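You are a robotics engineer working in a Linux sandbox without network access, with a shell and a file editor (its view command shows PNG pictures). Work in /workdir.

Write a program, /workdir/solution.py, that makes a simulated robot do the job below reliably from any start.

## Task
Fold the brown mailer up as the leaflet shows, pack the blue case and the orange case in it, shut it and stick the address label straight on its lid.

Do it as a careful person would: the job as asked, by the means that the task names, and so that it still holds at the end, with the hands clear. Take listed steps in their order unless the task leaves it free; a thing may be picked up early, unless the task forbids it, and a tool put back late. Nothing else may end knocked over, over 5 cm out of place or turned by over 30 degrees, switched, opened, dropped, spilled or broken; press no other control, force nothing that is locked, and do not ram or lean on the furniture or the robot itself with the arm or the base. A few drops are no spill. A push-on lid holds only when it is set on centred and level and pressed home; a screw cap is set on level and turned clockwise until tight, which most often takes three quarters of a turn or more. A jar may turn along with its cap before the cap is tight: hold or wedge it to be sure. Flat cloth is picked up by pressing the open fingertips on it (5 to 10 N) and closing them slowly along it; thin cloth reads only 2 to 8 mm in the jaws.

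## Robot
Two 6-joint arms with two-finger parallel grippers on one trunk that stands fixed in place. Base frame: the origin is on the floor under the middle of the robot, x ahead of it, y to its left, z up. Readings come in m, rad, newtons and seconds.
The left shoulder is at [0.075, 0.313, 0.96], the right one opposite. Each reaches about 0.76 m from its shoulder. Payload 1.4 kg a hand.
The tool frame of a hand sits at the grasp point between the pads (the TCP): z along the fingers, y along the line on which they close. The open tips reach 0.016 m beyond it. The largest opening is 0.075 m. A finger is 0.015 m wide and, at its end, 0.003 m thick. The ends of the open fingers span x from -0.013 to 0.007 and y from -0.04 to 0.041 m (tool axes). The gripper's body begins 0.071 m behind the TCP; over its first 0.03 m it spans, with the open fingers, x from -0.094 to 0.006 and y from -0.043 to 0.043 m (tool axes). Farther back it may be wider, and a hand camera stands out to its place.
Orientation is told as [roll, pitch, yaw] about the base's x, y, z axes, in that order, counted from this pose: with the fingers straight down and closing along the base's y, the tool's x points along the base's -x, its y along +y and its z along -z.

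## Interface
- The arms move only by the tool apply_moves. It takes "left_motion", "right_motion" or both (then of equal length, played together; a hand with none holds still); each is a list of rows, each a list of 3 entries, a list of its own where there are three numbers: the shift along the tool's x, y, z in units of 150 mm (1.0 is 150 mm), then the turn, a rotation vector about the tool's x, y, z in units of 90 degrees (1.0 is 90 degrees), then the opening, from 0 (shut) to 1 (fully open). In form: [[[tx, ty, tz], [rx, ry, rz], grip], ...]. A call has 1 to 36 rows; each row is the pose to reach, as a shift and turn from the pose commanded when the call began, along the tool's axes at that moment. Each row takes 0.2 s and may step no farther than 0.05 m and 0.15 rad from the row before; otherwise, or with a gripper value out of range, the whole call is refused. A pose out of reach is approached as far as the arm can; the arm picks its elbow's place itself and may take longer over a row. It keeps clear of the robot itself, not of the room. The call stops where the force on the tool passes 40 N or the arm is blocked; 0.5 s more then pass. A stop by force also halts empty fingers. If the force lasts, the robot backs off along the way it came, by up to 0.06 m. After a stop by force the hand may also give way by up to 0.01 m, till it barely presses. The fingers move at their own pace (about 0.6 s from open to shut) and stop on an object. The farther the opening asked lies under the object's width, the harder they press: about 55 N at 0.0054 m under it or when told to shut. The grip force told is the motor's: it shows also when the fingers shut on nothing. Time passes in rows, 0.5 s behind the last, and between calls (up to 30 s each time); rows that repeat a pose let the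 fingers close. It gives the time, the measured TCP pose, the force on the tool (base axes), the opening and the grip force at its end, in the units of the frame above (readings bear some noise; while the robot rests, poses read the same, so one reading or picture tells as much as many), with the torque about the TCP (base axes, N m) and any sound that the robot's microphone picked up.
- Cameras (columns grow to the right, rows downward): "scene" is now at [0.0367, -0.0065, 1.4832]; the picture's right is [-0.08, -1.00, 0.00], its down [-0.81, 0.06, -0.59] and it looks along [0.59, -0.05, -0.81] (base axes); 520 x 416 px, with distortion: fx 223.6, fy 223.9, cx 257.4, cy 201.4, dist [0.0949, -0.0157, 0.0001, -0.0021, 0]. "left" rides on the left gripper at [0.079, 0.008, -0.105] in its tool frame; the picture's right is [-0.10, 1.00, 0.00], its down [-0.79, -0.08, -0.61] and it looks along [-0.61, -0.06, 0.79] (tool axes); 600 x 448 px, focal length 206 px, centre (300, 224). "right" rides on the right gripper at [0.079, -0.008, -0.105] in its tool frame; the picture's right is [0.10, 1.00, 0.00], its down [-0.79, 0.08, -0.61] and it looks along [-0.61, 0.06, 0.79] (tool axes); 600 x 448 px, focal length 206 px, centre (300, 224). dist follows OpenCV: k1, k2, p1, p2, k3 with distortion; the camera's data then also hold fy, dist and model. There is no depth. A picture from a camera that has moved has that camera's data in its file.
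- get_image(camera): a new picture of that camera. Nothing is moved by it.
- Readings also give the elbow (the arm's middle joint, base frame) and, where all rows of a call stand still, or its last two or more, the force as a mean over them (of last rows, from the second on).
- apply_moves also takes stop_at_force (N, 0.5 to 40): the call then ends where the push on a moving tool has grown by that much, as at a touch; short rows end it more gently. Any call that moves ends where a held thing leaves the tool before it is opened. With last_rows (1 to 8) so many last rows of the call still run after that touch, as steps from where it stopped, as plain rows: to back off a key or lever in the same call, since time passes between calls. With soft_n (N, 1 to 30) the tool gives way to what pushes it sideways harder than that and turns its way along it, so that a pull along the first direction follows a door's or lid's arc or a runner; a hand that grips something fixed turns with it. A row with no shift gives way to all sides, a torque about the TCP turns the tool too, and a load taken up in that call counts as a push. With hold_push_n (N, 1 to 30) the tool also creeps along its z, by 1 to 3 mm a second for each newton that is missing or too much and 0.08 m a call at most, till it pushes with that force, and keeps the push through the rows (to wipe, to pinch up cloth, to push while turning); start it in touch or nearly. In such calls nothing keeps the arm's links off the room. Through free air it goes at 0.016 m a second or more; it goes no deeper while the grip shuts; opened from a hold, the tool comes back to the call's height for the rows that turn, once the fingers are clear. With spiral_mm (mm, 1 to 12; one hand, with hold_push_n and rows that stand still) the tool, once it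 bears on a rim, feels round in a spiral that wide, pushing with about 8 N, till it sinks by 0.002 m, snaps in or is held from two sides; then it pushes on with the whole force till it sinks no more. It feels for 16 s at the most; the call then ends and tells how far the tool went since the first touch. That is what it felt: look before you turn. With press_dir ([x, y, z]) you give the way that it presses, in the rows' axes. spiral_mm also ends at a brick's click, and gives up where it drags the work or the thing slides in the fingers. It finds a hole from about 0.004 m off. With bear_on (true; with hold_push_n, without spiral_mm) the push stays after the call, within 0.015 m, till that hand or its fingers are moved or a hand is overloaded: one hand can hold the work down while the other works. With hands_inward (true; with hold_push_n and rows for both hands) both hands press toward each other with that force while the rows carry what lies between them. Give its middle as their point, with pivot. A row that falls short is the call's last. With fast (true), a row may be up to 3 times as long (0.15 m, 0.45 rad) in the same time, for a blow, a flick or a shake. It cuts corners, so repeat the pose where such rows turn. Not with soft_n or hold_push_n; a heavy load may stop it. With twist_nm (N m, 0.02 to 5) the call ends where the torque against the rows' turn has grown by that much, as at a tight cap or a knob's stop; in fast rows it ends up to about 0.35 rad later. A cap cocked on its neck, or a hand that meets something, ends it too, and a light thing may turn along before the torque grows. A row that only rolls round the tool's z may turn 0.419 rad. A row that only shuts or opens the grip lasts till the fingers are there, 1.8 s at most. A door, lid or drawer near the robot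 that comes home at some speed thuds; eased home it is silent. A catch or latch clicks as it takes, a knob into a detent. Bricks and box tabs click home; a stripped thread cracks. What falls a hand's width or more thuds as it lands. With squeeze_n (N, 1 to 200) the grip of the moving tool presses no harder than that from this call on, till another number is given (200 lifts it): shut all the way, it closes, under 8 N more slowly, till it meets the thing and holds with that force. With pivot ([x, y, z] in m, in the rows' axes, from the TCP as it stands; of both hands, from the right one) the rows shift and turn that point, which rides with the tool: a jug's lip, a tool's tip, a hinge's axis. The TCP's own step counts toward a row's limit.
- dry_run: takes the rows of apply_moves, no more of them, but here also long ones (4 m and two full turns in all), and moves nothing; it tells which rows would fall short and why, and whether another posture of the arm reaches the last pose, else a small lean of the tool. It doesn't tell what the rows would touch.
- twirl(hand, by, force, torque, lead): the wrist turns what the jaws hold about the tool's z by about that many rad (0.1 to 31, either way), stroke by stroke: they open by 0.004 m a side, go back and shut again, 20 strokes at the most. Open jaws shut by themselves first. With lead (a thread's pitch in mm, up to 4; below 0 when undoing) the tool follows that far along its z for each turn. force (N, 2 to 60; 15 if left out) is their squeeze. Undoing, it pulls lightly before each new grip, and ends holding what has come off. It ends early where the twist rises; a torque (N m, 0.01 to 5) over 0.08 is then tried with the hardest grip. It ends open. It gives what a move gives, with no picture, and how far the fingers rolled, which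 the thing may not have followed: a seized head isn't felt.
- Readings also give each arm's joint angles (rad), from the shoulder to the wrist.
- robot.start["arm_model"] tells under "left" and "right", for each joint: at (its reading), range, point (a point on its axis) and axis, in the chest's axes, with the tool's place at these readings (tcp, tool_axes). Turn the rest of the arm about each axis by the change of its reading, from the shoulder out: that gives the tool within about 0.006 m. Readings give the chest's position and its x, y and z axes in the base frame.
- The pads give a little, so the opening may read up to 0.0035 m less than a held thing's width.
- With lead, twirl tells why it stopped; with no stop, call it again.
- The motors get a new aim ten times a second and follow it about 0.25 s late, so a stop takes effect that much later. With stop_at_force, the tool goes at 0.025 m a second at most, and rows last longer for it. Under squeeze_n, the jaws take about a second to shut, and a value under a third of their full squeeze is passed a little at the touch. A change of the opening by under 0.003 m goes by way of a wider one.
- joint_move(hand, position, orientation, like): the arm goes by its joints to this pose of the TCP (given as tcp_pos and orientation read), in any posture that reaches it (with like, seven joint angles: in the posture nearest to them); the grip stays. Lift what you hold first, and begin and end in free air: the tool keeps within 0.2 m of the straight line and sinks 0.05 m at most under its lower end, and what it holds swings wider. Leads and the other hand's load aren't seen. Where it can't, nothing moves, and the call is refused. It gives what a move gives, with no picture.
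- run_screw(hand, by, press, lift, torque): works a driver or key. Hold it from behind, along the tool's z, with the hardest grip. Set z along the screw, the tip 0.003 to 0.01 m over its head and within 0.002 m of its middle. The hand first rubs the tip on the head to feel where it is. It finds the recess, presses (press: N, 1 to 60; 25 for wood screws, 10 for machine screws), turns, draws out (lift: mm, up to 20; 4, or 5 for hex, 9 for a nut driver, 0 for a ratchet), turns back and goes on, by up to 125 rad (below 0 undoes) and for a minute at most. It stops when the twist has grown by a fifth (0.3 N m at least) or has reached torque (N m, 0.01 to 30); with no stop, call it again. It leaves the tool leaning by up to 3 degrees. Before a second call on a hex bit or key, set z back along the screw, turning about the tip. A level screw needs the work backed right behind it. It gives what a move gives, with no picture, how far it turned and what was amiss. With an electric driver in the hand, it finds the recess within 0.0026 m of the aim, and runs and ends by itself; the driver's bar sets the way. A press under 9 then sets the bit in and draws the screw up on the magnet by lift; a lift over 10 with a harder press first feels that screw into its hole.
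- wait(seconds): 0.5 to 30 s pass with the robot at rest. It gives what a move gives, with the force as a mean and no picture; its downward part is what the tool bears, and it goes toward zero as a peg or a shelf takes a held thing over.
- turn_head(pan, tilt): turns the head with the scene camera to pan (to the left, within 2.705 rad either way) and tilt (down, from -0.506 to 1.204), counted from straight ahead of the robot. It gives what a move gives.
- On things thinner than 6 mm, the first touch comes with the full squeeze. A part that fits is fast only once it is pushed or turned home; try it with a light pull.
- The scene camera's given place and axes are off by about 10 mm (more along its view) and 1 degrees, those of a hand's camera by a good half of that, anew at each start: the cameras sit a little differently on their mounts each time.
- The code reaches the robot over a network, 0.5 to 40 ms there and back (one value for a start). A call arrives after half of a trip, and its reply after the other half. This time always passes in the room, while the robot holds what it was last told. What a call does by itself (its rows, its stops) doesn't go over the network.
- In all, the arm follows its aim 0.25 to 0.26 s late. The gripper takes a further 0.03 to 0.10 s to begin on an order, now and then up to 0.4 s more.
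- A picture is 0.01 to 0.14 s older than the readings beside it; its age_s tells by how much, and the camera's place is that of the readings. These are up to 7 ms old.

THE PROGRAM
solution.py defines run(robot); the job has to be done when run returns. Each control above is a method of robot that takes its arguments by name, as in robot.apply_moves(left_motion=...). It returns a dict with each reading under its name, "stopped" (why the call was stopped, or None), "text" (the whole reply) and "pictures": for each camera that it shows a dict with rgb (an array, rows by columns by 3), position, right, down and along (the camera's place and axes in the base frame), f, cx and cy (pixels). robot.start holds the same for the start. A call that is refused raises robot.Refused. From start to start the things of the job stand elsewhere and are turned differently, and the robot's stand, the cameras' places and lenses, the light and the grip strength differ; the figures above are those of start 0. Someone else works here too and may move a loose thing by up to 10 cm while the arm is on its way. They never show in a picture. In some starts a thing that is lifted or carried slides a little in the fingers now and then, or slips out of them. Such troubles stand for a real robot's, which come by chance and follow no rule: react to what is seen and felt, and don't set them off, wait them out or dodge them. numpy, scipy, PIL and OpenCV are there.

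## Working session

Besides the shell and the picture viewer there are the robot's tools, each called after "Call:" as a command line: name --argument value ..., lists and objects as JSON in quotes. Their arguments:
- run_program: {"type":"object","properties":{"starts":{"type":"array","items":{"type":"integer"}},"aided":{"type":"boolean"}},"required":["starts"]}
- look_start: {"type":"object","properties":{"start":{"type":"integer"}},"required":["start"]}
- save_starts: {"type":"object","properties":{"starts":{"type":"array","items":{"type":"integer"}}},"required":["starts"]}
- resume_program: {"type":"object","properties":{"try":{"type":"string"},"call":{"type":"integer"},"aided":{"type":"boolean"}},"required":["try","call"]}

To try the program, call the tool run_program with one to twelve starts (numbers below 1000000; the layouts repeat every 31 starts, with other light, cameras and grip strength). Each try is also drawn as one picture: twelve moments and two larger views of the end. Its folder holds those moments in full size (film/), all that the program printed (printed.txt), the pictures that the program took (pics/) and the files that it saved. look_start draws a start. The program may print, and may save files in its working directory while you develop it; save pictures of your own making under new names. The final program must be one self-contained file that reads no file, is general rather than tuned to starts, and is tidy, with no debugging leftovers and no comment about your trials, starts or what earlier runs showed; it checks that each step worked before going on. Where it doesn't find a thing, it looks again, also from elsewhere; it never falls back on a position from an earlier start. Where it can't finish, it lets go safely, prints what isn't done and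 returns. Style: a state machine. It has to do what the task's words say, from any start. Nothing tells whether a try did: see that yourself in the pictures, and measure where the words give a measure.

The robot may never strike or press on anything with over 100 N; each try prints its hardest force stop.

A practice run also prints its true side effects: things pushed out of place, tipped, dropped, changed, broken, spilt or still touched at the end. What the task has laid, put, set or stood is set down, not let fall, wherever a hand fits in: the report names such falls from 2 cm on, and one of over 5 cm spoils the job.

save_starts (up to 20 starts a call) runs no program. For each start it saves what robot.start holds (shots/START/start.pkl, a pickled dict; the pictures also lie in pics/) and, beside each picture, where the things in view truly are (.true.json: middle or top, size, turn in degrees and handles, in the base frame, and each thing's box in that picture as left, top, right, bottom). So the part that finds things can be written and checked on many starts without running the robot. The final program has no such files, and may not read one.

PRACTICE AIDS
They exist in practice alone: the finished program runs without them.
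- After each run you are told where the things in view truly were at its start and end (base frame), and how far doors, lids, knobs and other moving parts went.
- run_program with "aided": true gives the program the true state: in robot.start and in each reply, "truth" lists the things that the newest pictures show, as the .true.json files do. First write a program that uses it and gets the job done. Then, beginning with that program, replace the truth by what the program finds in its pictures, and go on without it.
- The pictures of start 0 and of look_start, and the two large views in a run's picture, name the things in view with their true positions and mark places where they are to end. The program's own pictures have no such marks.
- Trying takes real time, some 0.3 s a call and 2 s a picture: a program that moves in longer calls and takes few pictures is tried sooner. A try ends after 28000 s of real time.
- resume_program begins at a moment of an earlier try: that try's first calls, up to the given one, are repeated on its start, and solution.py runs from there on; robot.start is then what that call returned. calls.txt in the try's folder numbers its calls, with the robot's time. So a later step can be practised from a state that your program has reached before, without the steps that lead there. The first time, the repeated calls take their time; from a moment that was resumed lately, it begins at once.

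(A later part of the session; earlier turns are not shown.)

```bash
cd /workdir; cat dev/x.py
```

```text
# ---- dev helpers
import pickle
np.set_printoptions(precision=1,suppress=True,linewidth=220)
LOG=open('log.txt','a')
def log(*a): print(*a,file=LOG,flush=True)
def true_mailer(r):
    f={}; m=None
    for t in r.get('truth',[]):
        if 'now' in t and 'mailer' in t['name']:
            n=t['name'][13:].replace('wall top','top').replace(' wall','').replace('lid wing','wing').replace('lid tuck flap','flap').replace('tuck ','').replace('lid flap','flap'); f[n]=t['now']*DEG
        if t['name']=='brown mailer': m=t
    if m is None: return None
    M=Mailer(m['centre'][0],m['centre'][1],m['yaw']*DEG,f); M.z=m['centre'][2]-0.741; M.tilt=m['tilt']; M.seen=f; return M
short=lambda n:''.join(w[0] for w in n.split()) if ' ' in n else n
class X(Rig):
    def __init__(s,robot,cal=None):
        super().__init__(robot); s.L=[robot.start]; s.m=None
        if cal:
            for h in HANDS:
                x=np.array(cal[h]); a=s[h]; a.offsets,a.shift,a.mount_p,a.mount_R=x[:6],x[6:9],x[9:12],rot(x[12:15]); a.resync(a.goal.grip)
    def take(s,r):
        super().take(r); s.L.append(r)
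        for l in r['text'].split('\n'):
            if l and (':' not in l or any(k in l for k in('reach','sound','heard','click','stop'))) and 'so far' not in l: log('   >>',l[:230])
    def pic(s,c):
        r=s.robot.get_image(camera=c); s.L.append(r); return r['pictures'][c]
    def see(s):
        M=true_mailer(s.L[-1])
        if s.m is not None: M.folds=s.m.folds|M.seen
        s.m=M; return s.m
    def rep(s,tag,h=None,finger=0):
        M=true_mailer(s.L[-1]); m=s.m; o=[tag]
        if h: a=s[h]; o+=[h[0],'tip',m.own(a.tip(finger)),'lag',m.own(a.pose[0])-m.own(a.goal.p),'F',(a.force@rot_z(m.yaw)).round(),'g%.0f'%(a.gap*1000)]
        if M: o+=[' '.join('%s %.0f'%(short(k),v/DEG) if abs(v)>8*DEG else '%s %.1f'%(short(k),v/DEG) for k,v in sorted(M.seen.items()) if abs(v)>1.5*DEG or short(k) in s.watch),'| m %.0f %.0f %.0f'%(*m.own(M.middle)[:2],wrap(M.yaw-m.yaw)/DEG),'z%.0f t%d'%(M.z*1000,M.tilt) if M.tilt or M.z>0.0015 else '']
        B=[arm_balls(k,Way(*s[k].pose,s[k].gap/OPENING)) for k in HANDS]
        if all(x is not None for x in B) and gap_between(*B)<0.02: o.append('HANDS %.0f'%(gap_between(*B)*1000))
        log(*o)
    watch=()
    blocks={}
    def space(s,h,m='now',but=()):
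        return Space(s[h],{k:v for k,v in s.blocks.items() if k not in but},s.m if m=='now' else m,Way(*s[OTHER[h]].pose,s[OTHER[h]].goal.grip))
    def mv(s,h,*ways,check=True,**k):
        sp=s.space(h,m=None)
        for w in ways:
            g=sp.gaps(w); g.pop('table'); n=min(g,key=g.get)
            if g[n]<0.006 and check: log('   CHECK',h,n,'%.0f'%(g[n]*1000),'at',s.m.own(w.p).round())
        return s.move({h:list(ways)},**k)
    def go(s,h,w,**k):
        sp=s.space(h,**k); g=sp.gaps(w); n=min(g,key=g.get)
        if g[n]<0.004: log('   tight goal',h,n,'%.0f'%(g[n]*1000))
        return s.move({h:sp.route(s[h].goal,w)},step=0.045,turn=0.14)
    def travel(s,goals):
        for h,w in goals.items(): s.go(h,w)
    def park(s,*hs):
        s.travel({h:PARK[h] for h in hs or HANDS})
    def look(s):
        s.pic('scene'); s.see()
        for t in s.L[-1]['truth']:
            if t['name'].endswith(' case'): s.blocks[t['name']]=Block([*t['centre'][:2],t['foot_top_z'][1]],t['size'][:2],t['yaw']*DEG)
        return s.m
    def keep(s,name):
        pickle.dump({h:s[h].__dict__|{'goal':s[h].goal.__dict__} for h in HANDS}|{'blocks':{k:v.__dict__ for k,v in s.blocks.items()},'m':(s.m.x,s.m.y,s.m.yaw,s.m.folds)},open(name+'.pkl','wb'))
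        log('kept',name,'t',s.reply['time'])
    def restore(s,path):
        d=pickle.load(open(path,'rb')); s.m=Mailer(*d['m']); s.L.append(s.robot.start); s.blocks={k:Block(**v) for k,v in d['blocks'].items()}
        for h in HANDS:
            s[h].__dict__.update(d[h]); s[h].update(s.robot.start); s[h].goal=Way(**d[h]['goal'])
CAL={
13 : {'left': [-0.01341, -0.00435, 0.01973, -0.08834, -0.01949, 0.02271, -0.01828, -0.00077, 0.00343, -0.00102, -0.00514, -0.00043, 0.00178, 0.0021, 0.00702], 'right': [0.01374, 0.00751, -0.00225, -0.00973, 0.02368, -0.03102, -0.0014, -0.00084, 0.00358, 0.00233, -0.00568, -0.0125, -0.00222, -0.00245, 0.00243]} ,
26 : {'left': [-0.00039, 0.00156, 0.00638, -0.02354, 0.00656, -0.01602, -0.00381, 0.00096, 0.00055, -0.00261, -0.00337, 0.00038, -0.00731, -0.01059, -0.00729], 'right': [0.00598, 0.00073, 0.00699, -0.05113, 0.03329, 0.0428, -0.01007, 0.00103, 0.00346, -0.00158, 0.00299, 0.0092, 3e-05, -0.00954, -0.01232]} ,
7 : {'left': [-0.00855, -0.00104, 0.01366, -0.03072, -0.00226, 0.01915, -0.00601, -0.00146, 0.00286, -0.00479, -0.00495, 0.00958, 7e-05, -0.01451, -0.00249], 'right': [0.00426, 0.0061, -0.00251, -0.04505, 0.02008, 0.00428, -0.01015, -6e-05, 0.00068, -0.01244, 0.00529, 0.0188, 0.00578, -0.0007, 0.00324]} ,
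}

def lean(beta,toward):
    """finger direction when the wrist leans by beta (deg) toward an azimuth (deg)"""
    return [-np.sin(beta*DEG)*np.cos(toward*DEG),-np.sin(beta*DEG)*np.sin(toward*DEG),-np.cos(beta*DEG)]
def drag(b,to,pts=None,R=None,F=6):
    m=b.see(); a=wrap(to[2]*DEG-m.yaw); mid=Mailer(0,0,m.yaw+a/2)
    pts=pts or {h:mid.own(mid.middle+[0,0.088*SIDE[h],0])[:2] for h in HANDS}
    R=R or {h:aim(lean(25,SIDE[h]*125),[-1,0,0]) for h in HANDS}
    at=lambda h,k,z=3:Mailer(m.x+(to[0]-m.x)*k,m.y+(to[1]-m.y)*k,m.yaw+a*k).at(*pts[h],z)
    W=lambda h,k,z=3,F=0,mu=0:at_tip(at(h,k,z),R[h],0,push=mu*F*unit(at(h,k+.01)-at(h,k))-F*EZ)
    b.travel({h:W(h,0,70) for h in HANDS}); b.move({h:[W(h,0,8),W(h,0,3,F)] for h in HANDS},step=0.015)
    n=int(max(np.linalg.norm(at(h,1)-at(h,0)) for h in HANDS)/0.012)+1
    b.move({h:[W(h,k,3,F,0.62) for k in np.linspace(0,1.04,n+1)] for h in HANDS},rest=1)
    b.move({h:[W(h,1.04,3,F),W(h,1.04),W(h,1.04,70)] for h in HANDS}); m=b.see(); log('dragged',to,m.x,m.y,m.yaw/DEG)
def hold(b,h,x,y,R,F=16,g=0.0,z=3):
    w=at_tip(b.m.at(x,y,z),R,g)
    b.go(h,w.but([0,0,.025])); b.move({h:[w.but([0,0,.01]),w.but([0,0,.004]),w,w.but(push=[0,0,-2]),w.but(push=[0,0,-F])]},step=0.008,ramp=3); b.rep('hold',h); b.see()
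def unhold(b,h,up=0.03):
    w=b[h].goal.but(push=[0,0,0]); b.move({h:[w,w.but([0,0,up])]},ramp=5)
def ear_way(m,h,wall,th,ph,r,psi,gam,g,off=0,y=74,N=0,T=0,down=0):
    """outer pad's end at r along the ear (off below its middle plane); tool plane at psi"""
    s=-SIDE[h]; k=1 if wall=='back' else -1; ear='%s %s ear'%(h,wall)
    Re,t=m.folded({wall:th*DEG,ear:ph*DEG}).frames()[ear]; Rp=m.folded({wall:th*DEG,ear:psi*DEG}).frames()[ear][0]
    c,n=np.cos(gam*DEG),np.sin(gam*DEG); R=Rp@aim([-s*c,-k*n,0],[s*n,-k*c,0]); f=-np.sign(R[:,1]@Rp[:,2])
    w=at_tip(Re@(np.array([s*(80+r),k*y,1.5-off])/1000)+t,R,g,f,push=Re@[-s*N,0,T]-down*EZ); w.f=f; return w
def tool(m,az,el,roll=0,cam=1):
    """finger axis from tip to wrist at azimuth az / elevation el (mailer frame); roll 0: pads face up/down; cam +1: camera at az+90"""
    d=np.array([np.cos(el*DEG)*np.cos(az*DEG),np.cos(el*DEG)*np.sin(az*DEG),np.sin(el*DEG)])
    c=cam*np.array([-np.sin(az*DEG),np.cos(az*DEG),0]); up=np.cross(d,c)*cam
    return m.aim(-d,c*np.cos(roll*DEG)+up*np.sin(roll*DEG))
def lower(R): return -np.sign(R[2,1])
def wall_pt(m,wall,x,r,th,off=0):
    k=1 if wall=='back' else -1; t=th*DEG; off=off+1.5
    return m.at(x,k*(49.4+r*np.cos(t)+off*np.sin(t)),1.5+r*np.sin(t)-off*np.cos(t))
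def scoop_ear(b,h,wall,az=0,cam=-1):
    """lift an ear by friction, then slide the lower finger in under it and under the wall's end"""
    m=b.m; s=-SIDE[h]; k=1 if wall=='back' else -1; A=lambda a:a if s>0 else 180-a; cam=cam*s
    def W(th,r,B,off=0,N=0,down=0,y=72,T=0,g=.6,a=0):
        t=th*DEG; R=tool(m,A(a*k),90-B,0,cam)
        return at_tip(m.at(s*(80+r*np.cos(t)+off*np.sin(t)),k*y,1.5+r*np.sin(t)-off*np.cos(t)),R,g,lower(R),push=m.way(s*(-N*np.cos(t)-T*np.sin(t)),0,T*np.cos(t)-N*np.sin(t)-down))
    mv=lambda *w,**k: b.move({h:list(w)},**k); f=lower(W(0,0,8).R)
    b.travel({h:W(0,54,8,-40)}); N=5
    for top in (18,24,36):
        mv(W(0,54,8,-6),W(0,54,8,0,down=2),W(0,44,8,0,N=2,down=3),W(0,44,8,0,N=N,down=3),step=0.01)
        mv(*[W(th,44,8,1,N=N,T=0.05*min(th,12+0.5*(th-12))) for th in (top/3,top*2/3,top)],rest=1); b.rep('ear up',h,f)
        mv(W(12,44,8,1,N=N-1),W(12,56,8),W(0,56,8,-12)); b.rep('  released',h,f)
    mv(W(5,56,40),W(0,54,40,down=2),W(0,38,45,down=2,N=1,y=74),step=0.01); b.rep('under ear',h,f)
    mv(W(0,25,52,down=2,N=1,y=80,g=.6,a=az/2),W(0,10,56,down=2,N=2,y=88,g=.6,a=az),step=0.01); b.rep('under ear',h,f)
    mv(W(0,-12,56,down=2,N=5,y=90,g=.6,a=az),step=0.008); b.rep('under wall',h,f)
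def wall_way(m,wall,x,r,th,R,g,off=0,F=0,down=0):
    k=1 if wall=='back' else -1; t=th*DEG
    return at_tip(wall_pt(m,wall,x,r,th,off),R,g,lower(R) if g else 0,push=m.way(0,-k*F*np.sin(t),F*np.cos(t)-down))
def stiffness(h,w):
    p,R,points,axes=chain(h,joints_for(h,w.p,w.R)); J=np.cross(axes,p+R[:,2]*TIP-points)
    return np.linalg.inv(J.T@(J/STIFFNESS[:,None]))
def stroke(b,h,ways,frames,limit=8,gain=0.7,tag=None,every=1,extra=None,finger=0):
    extra=np.zeros(3) if extra is None else extra
    for i,(w,Q) in enumerate(zip(ways,frames)):
        b.move({h:w.but(push=w.push+Q@extra)},step=0.015)
        a=b[h]; err=w.p+w.R[:,2]*TIP-a.pose[0]-a.pose[1][:,2]*TIP
        extra=extra+gain*Q.T@stiffness(h,w)@err; extra*=min(1,limit/np.linalg.norm(extra))
        if tag and (i%every==0 or i==len(ways)-1): b.rep('%s %s f%s'%(tag,i,Q.T@w.push+extra),h,finger)
    return extra
def edge_way(m,h,wall,th,r,B,x,g,off=0,N=0,T=0,down=0,cam=None):
    """lower pad's end r from a wall's crease, off outside its middle plane; the hand leans B away from the crease"""
    k=1 if wall=='back' else -1; t=th*DEG; R=m.aim(lean(B,90*k),[-1,0,0] if cam is None else cam); f=np.sign(R[:,1]@m.way(0,k,-0.001)) if g else 0
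    w=at_tip(m.at(x,k*(49.4+r*np.cos(t)+off*np.sin(t)),1.5+r*np.sin(t)-off*np.cos(t)),R,g,f,push=m.way(0,-k*(N*np.cos(t)+T*np.sin(t)),T*np.cos(t)-N*np.sin(t)-down)); w.f=f; return w
def scoop_flap(b,h,x=0):
    m=b.m; W=lambda z,r,B,g=.6,**k: edge_way(m,h,'back',0,r,B,x,g,-z,**k); f=W(0,0,8).f; mv=lambda *w,**k: b.move({h:list(w)},**k)
    b.travel({h:W(30,209,8)})
    mv(W(6,209,8),W(0,209,8,down=2),W(0,198.6,8,N=2,down=3),W(0,198.6,8,N=4,down=3),step=0.01); b.rep('in',h,f)
    mv(W(10,198,8,N=4,T=.3),W(24,197,8,N=4,T=.6),rest=1); b.rep('up',h,f)
    mv(W(10,198,8,N=3),W(8,210,8)); b.rep('released',h,f)
    mv(W(5,212,42),W(0,208,42,down=2),W(0,190,45,down=2,N=1.5),W(0,180,48,down=2,N=2),step=0.01); b.rep('under',h,f)
def on_panel(m,name,x,y,z=1.5):
    R,t=m.frames()[name]; return R@np.array([x,y,z])/1000+t,R
def flap_way(m,th,r,B,g=.6,x=-40,off=0,N=0,T=0,down=0,front=0,lid=None):
    M=m.folded({'back':th*DEG,'lid':(min(th,12) if lid is None else lid)*DEG}); p,Q=on_panel(M,'flap',x,49.4+r,1.5-off)
    c=m.at(0,-49.4,1.5); F=rot(m.way(front*DEG,0,0)); p=c+F@(p-c); Q=F@Q
    R=m.aim(lean(B,90),[-1,0,0]); f=np.sign(R[:,1]@m.way(0,1,-0.001))
    w=at_tip(p,R,g,f,push=Q@[0,-N,T]-down*EZ); w.f=f; return w

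ROOM13={'switches':Block([0.59,0.65,0.83],[0.08,0.52],0),'chart':Block([0.755,0.66,1.0],[0.09,0.46],0),'leaflet':Block([0.82,-0.02,1.0],[0.06,0.36],0),'feeder':Block([0.559,-0.33,0.815],[0.12,0.118],-79*DEG)}
def move_case(b,name,x,y,yaw):
    h='left'; c=b.blocks[name]; sp=b.space(h,but=[name]); best=None
    for flip in (0,np.pi):
      for end in (yaw*DEG,yaw*DEG+np.pi):
        for tilt,side in [(t,s) for t in (0,-12,12,-24,24,-36,36) for s in (0,-9,9)]:
            W=[at_tip(np.array([*p,TABLE+0.004+abs(tilt)*1e-4+abs(side)*4e-4]),rot_z(a+flip+np.pi/2)@DOWN@rot_x(side*DEG)@rot_y(tilt*DEG),0.85) for p,a in((c.top[:2],c.yaw),((x,y),end))]
            g=min(min(sp.gap(w.but([0,0,z]),['table','front','floor']) for z in(0,0.04)) for w in W)
            sc=min(g,0.02)-abs(tilt)*1e-4-abs(side)*5e-4-abs(wrap(end-c.yaw))*1e-3
            if best is None or sc>best[0]: best=sc,(tilt,side),W
    log(name,best[:2]); a,z=best[2]
    b.go(h,a.but([0,0,0.05])); b.move({h:a},step=0.02); b.move({h:a.but(grip=0)},rest=1,squeeze_n=20); log('gap',b[h].gap)
    b.move({h:[a.but([0,0,0.03],0)]+sp.line(a.but([0,0,0.03],0),z.but([0,0,0.03],0))+[z.but([0,0,0.008],0),z.but(grip=0)]},step=0.025,rest=1)
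    b.move({h:[z,z.but([0,0,0.001]),z.but([0,0,0.06])]},squeeze_n=200); b.blocks[name]=Block([x,y,0.757],c.size,yaw*DEG)
SPOTS=[(x*s,y) for s in(1,-1) for x,y in((110,0),(110,30),(110,-30),(170,0),(100,-75),(55,-75),(100,75),(50,130),(50,175),(95,160),(40,222),(55,0))]+[(0,-70),(0,222),(0,150)]
def slide_step(b,to,F=6):
    m=b.m; a=wrap(to.yaw-m.yaw); mid=lambda k:Mailer(m.x+(to.x-m.x)*k,m.y+(to.y-m.y)*k,m.yaw+a*k)
    R={h:aim(lean(20,SIDE[h]*135),[-1,0,0]) for h in HANDS}
    W=lambda h,p,k,z=3,F=0,mu=0:at_tip(mid(k).at(*p,z),R[h],0,push=mu*F*unit(mid(k+.01).at(*p,0)-mid(k).at(*p,0)+1e-9)-F*EZ)
    ok={h:[p for p in SPOTS if all(Space(b[h],b.blocks).gap(W(h,p,k),['table'])>0.012 and mid(k).at(*p,0)[0]>0.33 for k in(0,.5,1))] for h in HANDS}
    pairs=sorted(((p,q) for p in ok['left'] for q in ok['right']),key=lambda pq:-min(min((mid(k).at(*pq[0],0)-mid(k).at(*pq[1],0))[1] for k in(0,1)),0.3))
    p,q=pairs[0]; pts={'left':p,'right':q}
    for h in HANDS: b.go(h,W(h,pts[h],0,45))
    b.move({h:[W(h,pts[h],0,8),W(h,pts[h],0,3,F)] for h in HANDS},step=0.015)
    n=int(max(np.linalg.norm(mid(1).at(*pts[h],0)-mid(0).at(*pts[h],0)) for h in HANDS)/0.012)+1
    b.move({h:[W(h,pts[h],k,3,F,0.62) for k in np.linspace(0,1,n+1)] for h in HANDS},rest=1)
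    lag={h:(b[h].tip()-mid(1).at(*pts[h],3))*1000 for h in HANDS}
    b.move({h:[W(h,pts[h],1,3,F),W(h,pts[h],1),W(h,pts[h],1,45)] for h in HANDS}); m=b.see(); log('slid',pts,'to %.3f %.3f %.0f got %.3f %.3f %.0f'%(to.x,to.y,to.yaw/DEG,m.x,m.y,m.yaw/DEG),lag)
def slide(b,x,y,yaw):
    goal=Mailer(x,y,yaw*DEG); c=goal.at(0,40,0)
    for _ in range(7):
        m=b.m; a=wrap(goal.yaw-m.yaw)
        if abs(a)<3*DEG and np.hypot(m.x-x,m.y-y)<0.01: return
        a=m.yaw+a/np.ceil(abs(a)/(50*DEG)+1e-9); p=c-rot_z(a)@[0,0.04,0]
        slide_step(b,Mailer(p[0],p[1],a))
FAKE=False
def lid_way(m,th,r,B,g=.6,x=0,off=0,N=0,T=0,down=0,cam=(-1,0,0),az=90):
    """finger end at flat distance r from the back crease, lid and flap bent elastically"""
    M=m.folded({'back':th*DEG,'lid':min(th*.55,9)*DEG,'flap':min(th*.17,3)*DEG}); n='back' if r<55 else 'lid' if r<151 else 'flap'
    p,Q=on_panel(M,n,x,49.4+r,1.5-off); u=unit(p-m.at(x,49.4,1.5)); v=np.cross(m.way(1,0,0),u)
    R=m.aim(lean(B,az),cam); f=np.sign(R[:,1]@m.way(0,1,-0.001)) if g else 0
    w=at_tip(p,R,g,f,push=-N*u+T*v-down*EZ); w.f=f; return w
def toolq(m,az,el,gam=0,cam=1,roll=0):
    """as tool(), then swung by gam about the pads' normal toward the camera side"""
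    return tool(m,az,el,roll,cam)@rot_y(-gam*DEG)
def chain_way(m,h,th,r,B,gam=0,off=0,g=0.6,N=0,T=0,down=0,y=-24):
    """lower pad's end r from the side crease along the straight chain at th"""
    s=-SIDE[h]; t=th*DEG; R=toolq(m,90-90*s,90-B,gam,-s); f=lower(R) if B<=89 else 0
    if B<0: f=lower(toolq(m,90-90*s,80,gam,-s))
    w=at_tip(m.at(s*(83.3+r*np.cos(t)+off*np.sin(t)),y,1.5+r*np.sin(t)-off*np.cos(t)),R,g,f,push=m.way(-s*(N*np.cos(t)+T*np.sin(t)),0,T*np.cos(t)-N*np.sin(t)-down)); w.f=f; return w
def front_way(m,th,r,el,gam=30,x=20,off=0,g=0.3,T=0,N=0,down=0,az=-90):
    t=th*DEG; R=toolq(m,az,el,gam,1); f=lower(toolq(m,az,45,gam,1))
    w=at_tip(wall_pt(m,'front',x,r,th,off-1.5),R,g,f,push=m.way(0,N*np.cos(t)+T*np.sin(t),T*np.cos(t)-N*np.sin(t)-down)); w.f=f; return w

def scoop_chain(b,h):
    m=b.m; W=lambda *a,**k:chain_way(m,h,*a,**k); f=W(0,0,10).f
    b.go(h,W(0,123,10,off=-25))
    b.mv(h,W(0,122,10,off=-5),W(0,122,10,down=1.5),W(0,115,10,N=2,down=2),W(0,115,10,N=3.5,down=2),step=0.007,ramp=1)
    b.mv(h,W(0,115,10,N=3),W(9,115,10,N=3,T=.5),W(3,115,10,N=2),W(3,124,10),step=0.01); b.rep('released',h,f)
    b.mv(h,W(3,128,42),step=0.02); b.mv(h,W(0,124,42,down=1.2),W(0,112,42,N=1,down=1.2),W(0,110,45,N=2,down=1),W(2,106,58,N=2),W(2,98,58,N=2),step=0.005,ramp=1); b.rep('under',h,f)
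    return W
def plate_way(m,th,r,el,gam=30,x=20,off=0,g=0.3,T=0,N=0,down=0,az=-90,y0=49.4,f=None):
    """lower pad's end under a plate that turns about the line y0"""
    t=th*DEG; R=toolq(m,az,el,gam,1); f=lower(toolq(m,az,45,gam,1)) if f is None else f
    w=at_tip(m.at(x,y0-r*np.cos(t)-off*np.sin(t),1.5+r*np.sin(t)-off*np.cos(t)),R,g,f,push=m.way(0,N*np.cos(t)+T*np.sin(t),T*np.cos(t)-N*np.sin(t)-down)); w.f=f; return w
def leanings(leans=(0,15,28,40),step=30,cams=45):
    return [(B,aim(lean(B,a),[np.cos(c*DEG),np.sin(c*DEG),0])) for B in leans for a in(range(0,360,step) if B else [0]) for c in range(0,360,cams)]
def choose(b,h,cands,states,but=(),cap=0.02,tag=''):
    """cands: (cost, [way per state]); states: (mailer, other way)"""
    sp=[Space(b[h],b.blocks,m,o) for m,o in states]; best=(-9,None,None)
    for cost,ws in sorted(cands,key=lambda c:c[0]):
        if cap-cost<=best[0]: break
        if min(b[h].joint_margin(w) for w in ws)*0.4-cost<best[0]: continue
        g=cap; why='ok'
        for i,(s,w) in enumerate(zip(sp,ws)):
            G={k:v for k,v in s.gaps(w).items() if k not in but}; n=min(G,key=G.get)
            if G[n]<g: g,why=G[n],(i,n)
            if g-cost<best[0]: break
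        else: best=(g-cost,ws,(g,why))
    R=best[1][0].R; d=-R[:,2]
    log('chose',tag,h,'gap %.0f'%(best[2][0]*1000),best[2][1],'lean %.0f az %.0f cam %.0f'%(np.arccos(d[2])/DEG,np.arctan2(d[1],d[0])/DEG,np.arctan2(R[1,0],R[0,0])/DEG)); return best[1]
def now(b,h): return Way(*b[h].pose,b[h].goal.grip)
def hold_at(b,h,x,y,states,panel,F=16):
    p=b.m.at(x,y,3); ws=choose(b,h,[(B*1e-4,[at_tip(p+[0,0,0.001],R)]*len(states)) for B,R in leanings()],states,but=('table',)+panel,tag='hold')
    m=b.m; hold(b,h,x,y,ws[0].R,F); b.m=Mailer(m.x,m.y,m.yaw,b.m.folds)
def pinch_chain(b,h):
    m=b.m; W=lambda *a,**k:chain_way(m,h,*a,**k); f=W(0,0,10).f
    b.go(h,W(0,123,10,off=-25))
    b.mv(h,W(0,122,10,off=-5),W(0,122,10,down=1.5),W(0,115,10,N=2,down=2),W(0,115,10,N=3.5,down=2),step=0.007,ramp=1)
    b.mv(h,W(0,115,10,N=3),W(9,115,10,N=3,T=.5),W(3,115,10,N=2),W(3,124,10),step=0.01); b.rep('released',h,f)
    b.mv(h,W(3,128,42,g=.3),step=0.02); V=lambda *a,**k:W(*a,g=.3,**k)
    b.mv(h,V(0,124,42,down=1.2),V(0,112,42,N=1,down=1.2),V(0,110,45,N=2,down=1),V(2,106,60,N=2),V(3,98,60,N=2),step=0.005,ramp=1); b.rep('under',h,f)
    b.mv(h,V(12,98,62,N=2,T=.5),V(12,96,62,N=2,T=.5),step=0.008); b.rep('up',h,f)
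    tip=b[h].tip(f); R=b[h].goal.R
    b.mv(h,at_tip(tip,R,.3,f,push=m.way(SIDE[h]*1,0,0.5)),at_tip(tip,R,0.04,f,push=[0,0,.5])); b.mv(h,b[h].goal.but(grip=0),rest=1); b.rep('pinched',h,f)
    return W
def turned(w,c,v,shift=(0,0,0),**k):
    Q=rot(v); return Way(c+Q@(w.p-c)+shift,Q@w.R,k.get('grip',w.grip),k.get('push',w.push))
def where(b,*names):
    for t in b.L[-1]['truth']:
        for n in names:
            if t['name']=='brown mailer '+n: log('   at',n,b.m.own(np.array(t['centre'])))
def wall_pinch(m,th,r=25,x=32,gam=30,g=0,down=0,T=0,up=0):
    """pinch on the front wall, tips r from the crease"""
    t=th*DEG; return at_tip(wall_pt(m,'front',x,r,th,-1.5)+EZ*up,toolq(m,-90,th,gam,1),g,push=m.way(0,T*np.sin(t),T*np.cos(t)-down))
def plate_pinch(m,th,phi,r=16,x=29,gam=20,g=0,push=(0,0),up=0):
    """pinch on the front wall while the floor stands at th about the back crease"""
    t,u=th*DEG,(th+phi)*DEG
    return at_tip(m.at(x,49.4-98.8*np.cos(t)-r*np.cos(u),1.5+98.8*np.sin(t)+r*np.sin(u)+up),toolq(m,-90,th+phi,gam,np.sign(x)),g,push=m.way(0,*push))
def about_crease(m,yaw,y0=49.4,to=None):
    c=m.at(0,y0,0) if to is None else np.array([*to,TABLE]); p=c-rot_z(yaw*DEG)@[0,y0/1000,0]; return Mailer(p[0],p[1],yaw*DEG)
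def plane(b):
    T={t['name'][13:]:np.array(t['centre']) for t in b.L[-1]['truth'] if 'centre' in t and t['name'].startswith('brown')}
    ref={'front wall':(0,-76.7),'left front ear':(-102,-76),'right front ear':(102,-76),'':(0,0),'back wall':(0,77),'left back ear':(-102,76),'right back ear':(102,76)}
    k=[n for n in ref if n in T]; A=np.array([[*ref[n],0] for n in k])/1000; B=np.array([T[n] for n in k])
    Q=Rotation.align_vectors(B-B.mean(0),A-A.mean(0))[0].as_matrix(); c=B.mean(0)-Q@A.mean(0); own=rot_z(-b.m.yaw)@Q
    log('   plane',len(k),'centre',b.m.own(c),'yaw/roll/pitch',Rotation.from_matrix(own).as_euler('ZYX')/DEG,'front45',b.m.own(c+Q@[.045,-.104,0])); return c,Q
```

```bash
cd /workdir; ./l; cat dev/show.py; cat dev/fake.py; cat dev/opt.py; ls runs/052_start13 runs/052_start13/pics
```

```text
lifted l tip [-186.4  -15.1  110.9] lag [ 0.7  4.8 -6.6] F [ 1. -0. -0.] g2 back 9 front -4.7 li -8 lo 2.2 lt -7.1 rbe 10 rfe -7.0 ri 3.9 ro 10 rt 4.6 | m -1 8 -5 z49 t24
   plane 7 centre [-1.2  7.7 50.9] yaw/roll/pitch [ -5.1  19.1 -11. ] front45 [ 38.5 -98.3  54.9]
around r tip [ 36.4 -67.2  52.4] lag [-0.   1.2  1.8] F [ 0. -1.  0.] g68 back 4.0 front -1.3 li -4.3 lt -4.1 | m 3 -9 -6 z74 t24
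pinched r tip [ 36.2 -63.1  55.4] lag [-0.3  5.3  4.7] F [ 0.  2. -1.] g4 back 11 front 6.6 li 5.2 lo 1.8 lt 4.5 | m -1 -20 -3 z41 t20
   CHECK left orange case -1 at [-207.  -11.   59.]
   CHECK left trunk 4 at [-246.   -8.   70.]
handed r tip [ 36.4 -63.   55.5] lag [-0.1  5.4  4.8] F [-1.  0.  1.] g4 back 11 front 5.5 | m -0 -19 -4 z42 t20
kept handed t 109.0
   plane 7 centre [  0.  -17.6  45.6] yaw/roll/pitch [ -4.2   2.5 -19.1] front45 [  39.1 -119.1   77.5]
grasp [ 39.2 -44.1  -2.9]
low r tip [ 40.8 -61.7  63.7] lag [-1.1  2.8  6.8] F [ 0.  1. -1.] g3 back 9 front 4.1 | m -3 -24 3 z46 t22
chose hold left gap 20 ok lean 15 az 90 cam 137
hold l tip [-25.6  79.1   2.3] lag [-0.4 -5.6 -0.7] F [ 0.  2. 18.] g0 back 9 front 2.0 lid 17 | m -1 -27 3 z38 t26
held r tip [ 41.  -64.3  58.6] lag [-1.   0.4  2. ] F [-1.  4. -3.] g3 back 9 front 2.0 lid 17 | m -1 -27 3 z38 t26
plate 35 r tip [ 42.1 -53.2  74.1] lag [ 0.2 -2.7  1.1] F [ 1. -7.  2.] g3 back 18 front 1.9 lid 18 | m -1 -22 3 z47 t36
plate 60 r tip [ 40.6 -17.9 101.4] lag [-1.4 -6.7 -6.8] F [-1. -5.  0.] g3 back 47 front -0.2 lid 18 | m -3 -3 3 z62 t65
plate 82 r tip [ 38.8  20.  108.9] lag [ -3.3 -12.7 -14.3] F [-1. -4.  1.] g3 back 74 front -1.2 lid 17 | m -3 18 3 z66 t90
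alone r tip [ 46.4  40.1 112.7] lag [  4.2   6.3 -10.4] F [-0. -1. -0.] g3 back 66 front 1.7 lid 13 | m 6 47 0 z70 t82
kept plate t 127.2
   CHECK right joints 2 at [ 51.  36. 147.]
   CHECK right joints -83 at [-34. 138. 147.]
spun r tip [ 40.4  44.1 134.7] lag [-1.4  2.3  0.6] F [ 1.  2. -1.] g3 back 64 front 2.5 lid 11 | m -3 50 0 z92 t84
plate 88 r tip [ 46.9  48.5 113.7] lag [  4.6   3.1 -10.3] F [ 0. -0. -0.] g3 back 69 front 2.5 lid 12 | m 5 52 0 z70 t84
plate 95 r tip [ 56.8  74.  103. ] lag [ 13.9  13.1 -20.2] F [-1. -1.  3.] g3 back 79 front 2.7 lid 10 | m 15 75 0 z59 t89
plate 108 r tip [56.6 97.9 97.5] lag [ 13.8   9.9 -20.1] F [-1. -0.  1.] g3 back 97 front 2.0 lid 6.8 | m 14 88 -1 z55 t103
plate 120 r tip [ 57.4 116.3  87.1] lag [ 14.6   5.  -19.9] F [-1. -0.  3.] g3 back 112 front 1.7 lid 5.4 | m 14 100 -2 z49 t116
plate 132 r tip [ 55.2 131.   74.6] lag [ 12.5  -0.6 -17.5] F [-0.  1.  2.] g3 back 127 front 1.4 lid 4.9 | m 11 108 -3 z41 t130
plate 143 r tip [ 52.9 142.3  63.8] lag [ 10.5  -5.1 -11.2] F [1. 1. 3.] g3 back 135 front 1.0 lid 7.1 | m 7 114 -3 z37 t143
held r tip [ 52.9 142.6  63.7] lag [ 10.4  -4.8 -11.3] F [1. 0. 4.] g3 back 136 front 1.0 lid 7.2 | m 7 114 -3 z37 t143
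back r tip [ 45.5  49.6 128.4] lag [ 3.4  0.2 -3.8] F [ 2.  1. -1.] g3 back 75 front 0.4 lid 5.8 | m 1 50 0 z87 t89
up r tip [27.8 17.5 83.7] lag [-13.6  62.6  57.3] F [ 2. -3. 17.] g2 back 71 front 4.4 lid 5.1 ro 2.5 | m -14 36 1 z48 t71
kept walls t 155.5
71 155.6 s get_image
import sys,glob,cv2,numpy as np,os
# usage: show.py runprefix [names...|last N] ; hand pictures turned upright
d=sorted(glob.glob(f'/workdir/runs/{int(sys.argv[1]):03d}_*'))[0]
fs=sorted(glob.glob(d+'/pics/*.png'))
a=sys.argv[2:]
if a[0]=='last': fs=fs[-int(a[1]):]
elif a[0]=='film': fs=sorted(glob.glob(d+'/film/*.png'))
else: fs=[f for n in a for f in fs if int(os.path.basename(f).split('_')[0])==int(n)]
ims=[]
for f in fs:
    im=cv2.imread(f)
    if 'scene' in f or 'film' in f:
        h,w=im.shape[:2]; im=cv2.resize(im[int(h*.27):int(h*.27)+int(w*.44*448/600),int(w*.28):int(w*.72)],(600,448),interpolation=cv2.INTER_CUBIC)
    else: im=cv2.rotate(im,cv2.ROTATE_180)
    cv2.putText(im,os.path.basename(f)[:-4],(3,18),0,0.6,(0,255,0),2); ims.append(im)
n=2 if len(ims) in(2,4) else min(3,len(ims))
while len(ims)%n: ims.append(ims[0]*0)
o=np.vstack([np.hstack(ims[i:i+n]) for i in range(0,len(ims),n)])
if o.shape[1]>1500: o=cv2.resize(o,None,fx=0.8,fy=0.8,interpolation=cv2.INTER_AREA)
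cv2.imwrite('/workdir/my/a.png',o)
# kinematic smoke test of solution.py: no physics
import sys,os,pickle,json,glob,re,numpy as np
from scipy.spatial.transform import Rotation as Rot
os.makedirs('/tmp/fake',exist_ok=True); os.chdir('/tmp/fake'); open('log.txt','w')
src=open('/workdir/solution.py').read(); DOWN=np.diag([-1.,1,-1])
class Fake:
    class Refused(Exception): pass
    def __init__(s):
        s.start=pickle.load(open('/workdir/shots/13/start.pkl','rb'))
        T={t['name']:t for f in glob.glob('/workdir/shots/13/pics/*.true.json') for t in json.load(open(f))['things']}
        k=re.search(r"restore\('(/[^']+)'\)",src)
        if k:
            d=pickle.load(open(k[1],'rb')); x,y,a,f=d['m']; T={'brown mailer':dict(T['brown mailer'],centre=[x,y,0.741],yaw=np.degrees(a))}
            for h in('left','right'):
                s.start[h+'_tcp_pos']=d[h]['told'][0]; s.start[h+'_orientation']=Rot.from_matrix(d[h]['told'][1]@DOWN).as_euler('xyz')
        s.start['truth']=list(T.values()); s.r=dict(s.start,text='',stopped=None); s.t=0
    def apply_moves(s,**k):
        s.r=dict(s.r)
        for h in('left','right'):
            if h+'_motion' in k:
                rows=k[h+'_motion']; assert len(rows)<=36; t,r,g=rows[-1]; R=Rot.from_euler('xyz',s.r[h+'_orientation']).as_matrix()@DOWN
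                s.r[h+'_tcp_pos']=np.array(s.r[h+'_tcp_pos'])+R@t*0.15; s.r[h+'_orientation']=Rot.from_matrix(R@Rot.from_rotvec(np.array(r)*np.pi/2).as_matrix()@DOWN).as_euler('xyz'); s.r[h+'_finger_gap']=g*0.075
        s.t+=0.2*len(rows)+0.5; return s.r
    def get_image(s,camera): return s.r
    def turn_head(s,**k): return s.r
    def wait(s,seconds): s.t+=seconds; return s.r
g={}; exec(compile(src,'/workdir/solution.py','exec'),g); g['FAKE']=True; f=Fake()
try: g['run'](f)
finally:
    for l in open('log.txt'):
        if len(sys.argv)>1 or 'tight' in l or 'CHECK' in l: print(l[:200],end='' if len(l)<=200 else '\n')
    print('fake time %.0f'%f.t)
exec(open('/workdir/dev/view.py').read())
class A0(Arm):
    def __init__(s,h): s.hand=h; s.offsets=np.zeros(6); s.shift=np.zeros(3)
ARM={h:A0(h) for h in HANDS}
def room(e,yl,yr,xf):
    return {'switches':Block([e+0.31,yl+0.26,0.83],[0.08,0.52],0),'chart':Block([e+0.47,yl+0.3,1.0],[0.09,0.52],0),'leaflet':Block([e+0.53,yl-0.42,1.0],[0.06,0.36],0),'feeder':Block([xf,yr-0.06,0.815],[0.12,0.12],0)}
def low(h,w,m,blocks,other=None,but=(),lim=0.012,tipfree=True):
    g=Space(ARM[h],blocks,m,other).gaps(w)
    return ' '.join('%s %.0f'%(k,v*1000) for k,v in sorted(g.items(),key=lambda a:a[1]) if v<lim and k not in but)
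CASES=[(room(0.19,0.38,-0.24,0.5),0.44,-0.03),(room(0.21,0.49,-0.11,0.40),0.44,0.09),(room(0.33,0.45,-0.16,0.6),0.46,0.04)]
runs/052_start13:
calls.txt
film
film.png
handed.pkl
log.txt
pics
plate.pkl
printed.txt
solution.py
walls.pkl

runs/052_start13/pics:
055_scene.json
055_scene.png
059_right.json
059_right.png
060_scene.json
060_scene.png
064_scene.json
064_scene.png
066_scene.json
066_scene.png
076_scene.json
076_scene.png
079_scene.json
079_scene.png
088_scene.json
088_scene.png
093_scene.json
093_scene.png
```

View /workdir/start0/pics/000_scene.png

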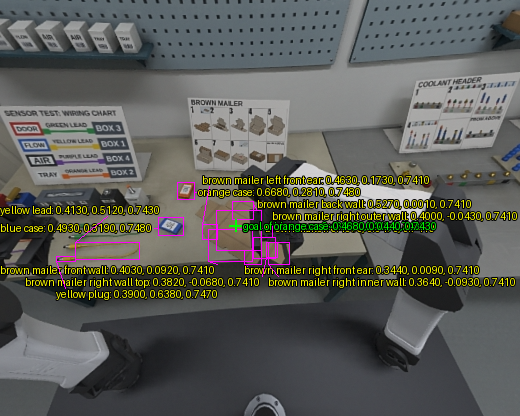

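```bash
cd /workdir; python dev/show.py 52 55 59 60 64; cat dev/view.py; cat runs/052_start13/calls.txt | tail -40
```

```text
# offline views and clearances of planned poses
import sys,os; sys.path.insert(0,'/workdir')
exec(open('/workdir/src/a_geom.py').read()+open('/workdir/src/b_rig.py').read()+open('/workdir/src/c_model.py').read()+open('/workdir/src/d_plan.py').read())
np.set_printoptions(precision=1,suppress=True,linewidth=220)
def clear(m,h,w,other=None,lim=8):
    B=arm_balls(h,w)
    if B is None: return 'UNREACH'
    o=['jm %.2f'%joint_margin(h,w.p,w.R)]; n=2*len(FINGER_BALLS)
    part=lambda i:('tip' if FINGER_BALLS[i%len(FINGER_BALLS),2]>0.013 else 'fing%d'%(FINGER_BALLS[i%len(FINGER_BALLS),2]*1000)) if i<n else 'body' if i<n+16 else 'wrist' if i<n+20 else 'cam' if i<n+25 else 'arm'
    for name,(R,t) in m.frames().items():
        L=(B[:,:3]-t)@R; d=(np.hypot(np.maximum(polygon_distance(L,PANELS[name][3]),0),np.maximum(abs(L[:,2]-CARD/2)-CARD/2,0))-B[:,3])*1000
        if d.min()<lim: o.append('%s:%s %.0f'%(name,part(d.argmin()),d.min()))
    d=(B[:,2]-B[:,3]-TABLE)*1000; d[:n][np.tile(FINGER_BALLS[:,2]>-0.001,2)]=99
    if d.min()<lim: o.append('table:%s %.0f'%(part(d.argmin()),d.min()))
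    if other is not None:
        C=arm_balls(OTHER[h],other); o.append('other %.0f'%(gap_between(B,C)*1000) if C is not None else 'other UNREACH')
    return ', '.join(o)
def draw(m,ways,views=((0,90),(90,0),(0,0)),size=330,span=0.5):
    ims=[]
    for az,el in views:   # az: viewer's direction about the mailer, 0 = from its front
        Q=rot_z(m.yaw+az*DEG)@rot_x(-el*DEG); im=np.full((size,size,3),255,np.uint8); c=m.middle+[0,0,0.12 if el<60 else 0]; items=[]
        pr=lambda P:np.c_[((P-c)@Q)[:,0]/span*size+size/2,size/2-((P-c)@Q)[:,2]/span*size,((P-c)@Q)[:,1]]
        for name,P in m.outlines().items(): u=pr(P); items.append((u[:,2].mean(),u,None))
        for h,w in ways.items():
            B=arm_balls(h,w)
            if B is None: continue
            for u,r in zip(pr(B[:,:3]),B[:,3]): items.append((u[2],u,(r,h)))
        for _,u,k in sorted(items,key=lambda a:-a[0]):
            if k is None: cv2.fillPoly(im,[np.int32(u[:,:2]*8)],(130,180,220),cv2.LINE_AA,3); cv2.polylines(im,[np.int32(u[:,:2]*8)],True,(30,60,110),1,cv2.LINE_AA,3)
            else: cv2.circle(im,tuple(np.int32(u[:2]*8)),int(k[0]/span*size*8),(200,120,60) if k[1]=='left' else (60,150,60),1,cv2.LINE_AA,3)
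        ims.append(im)
    return np.hstack(ims)
def D(**k): return {n.replace('_',' '):v*DEG for n,v in k.items()}
_x=open('/workdir/dev/x.py').read(); exec(_x[_x.index('def lean'):])
def keepout(h,w):
    B=arm_balls(h,w)
    if B is None: return ''
    B=B[B[:,2]-B[:,3]<0.87]; d=(B[:,0]-B[:,3]).min()-0.16
    return ' KEEPOUT %.0f'%(d*1000) if d<0.01 else ''
def keep_d(h,w):
    B=arm_balls(h,w)
    if B is None: return -999
    B=B[B[:,2]-B[:,3]<0.87]; return ((B[:,0]-B[:,3]).min()-0.16)*1000 if len(B) else 999
32 84.1 s apply_moves
33 85.2 s apply_moves
34 86.1 s apply_moves
35 91.8 s apply_moves
36 93.4 s apply_moves
37 96.5 s apply_moves
38 96.5 s get_image
39 103.6 s apply_moves
40 104.9 s apply_moves
41 104.9 s get_image
42 104.9 s get_image
43 106.9 s apply_moves
44 108.1 s apply_moves
45 109.0 s apply_moves
46 109.0 s get_image
47 110.1 s apply_moves
48 110.1 s get_image
49 115.6 s apply_moves
50 118.1 s apply_moves
51 119.0 s apply_moves
52 120.4 s apply_moves
53 121.7 s apply_moves
54 123.2 s apply_moves
55 127.2 s apply_moves
56 127.2 s get_image
57 128.4 s apply_moves
58 132.8 s apply_moves
59 132.8 s get_image
60 133.5 s apply_moves
61 134.6 s apply_moves
62 135.8 s apply_moves
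63 136.9 s apply_moves
64 138.0 s apply_moves
65 139.1 s apply_moves
66 145.6 s wait
67 145.6 s get_image
68 148.0 s apply_moves
69 152.0 s apply_moves
70 155.5 s apply_moves
71 155.6 s get_image
```

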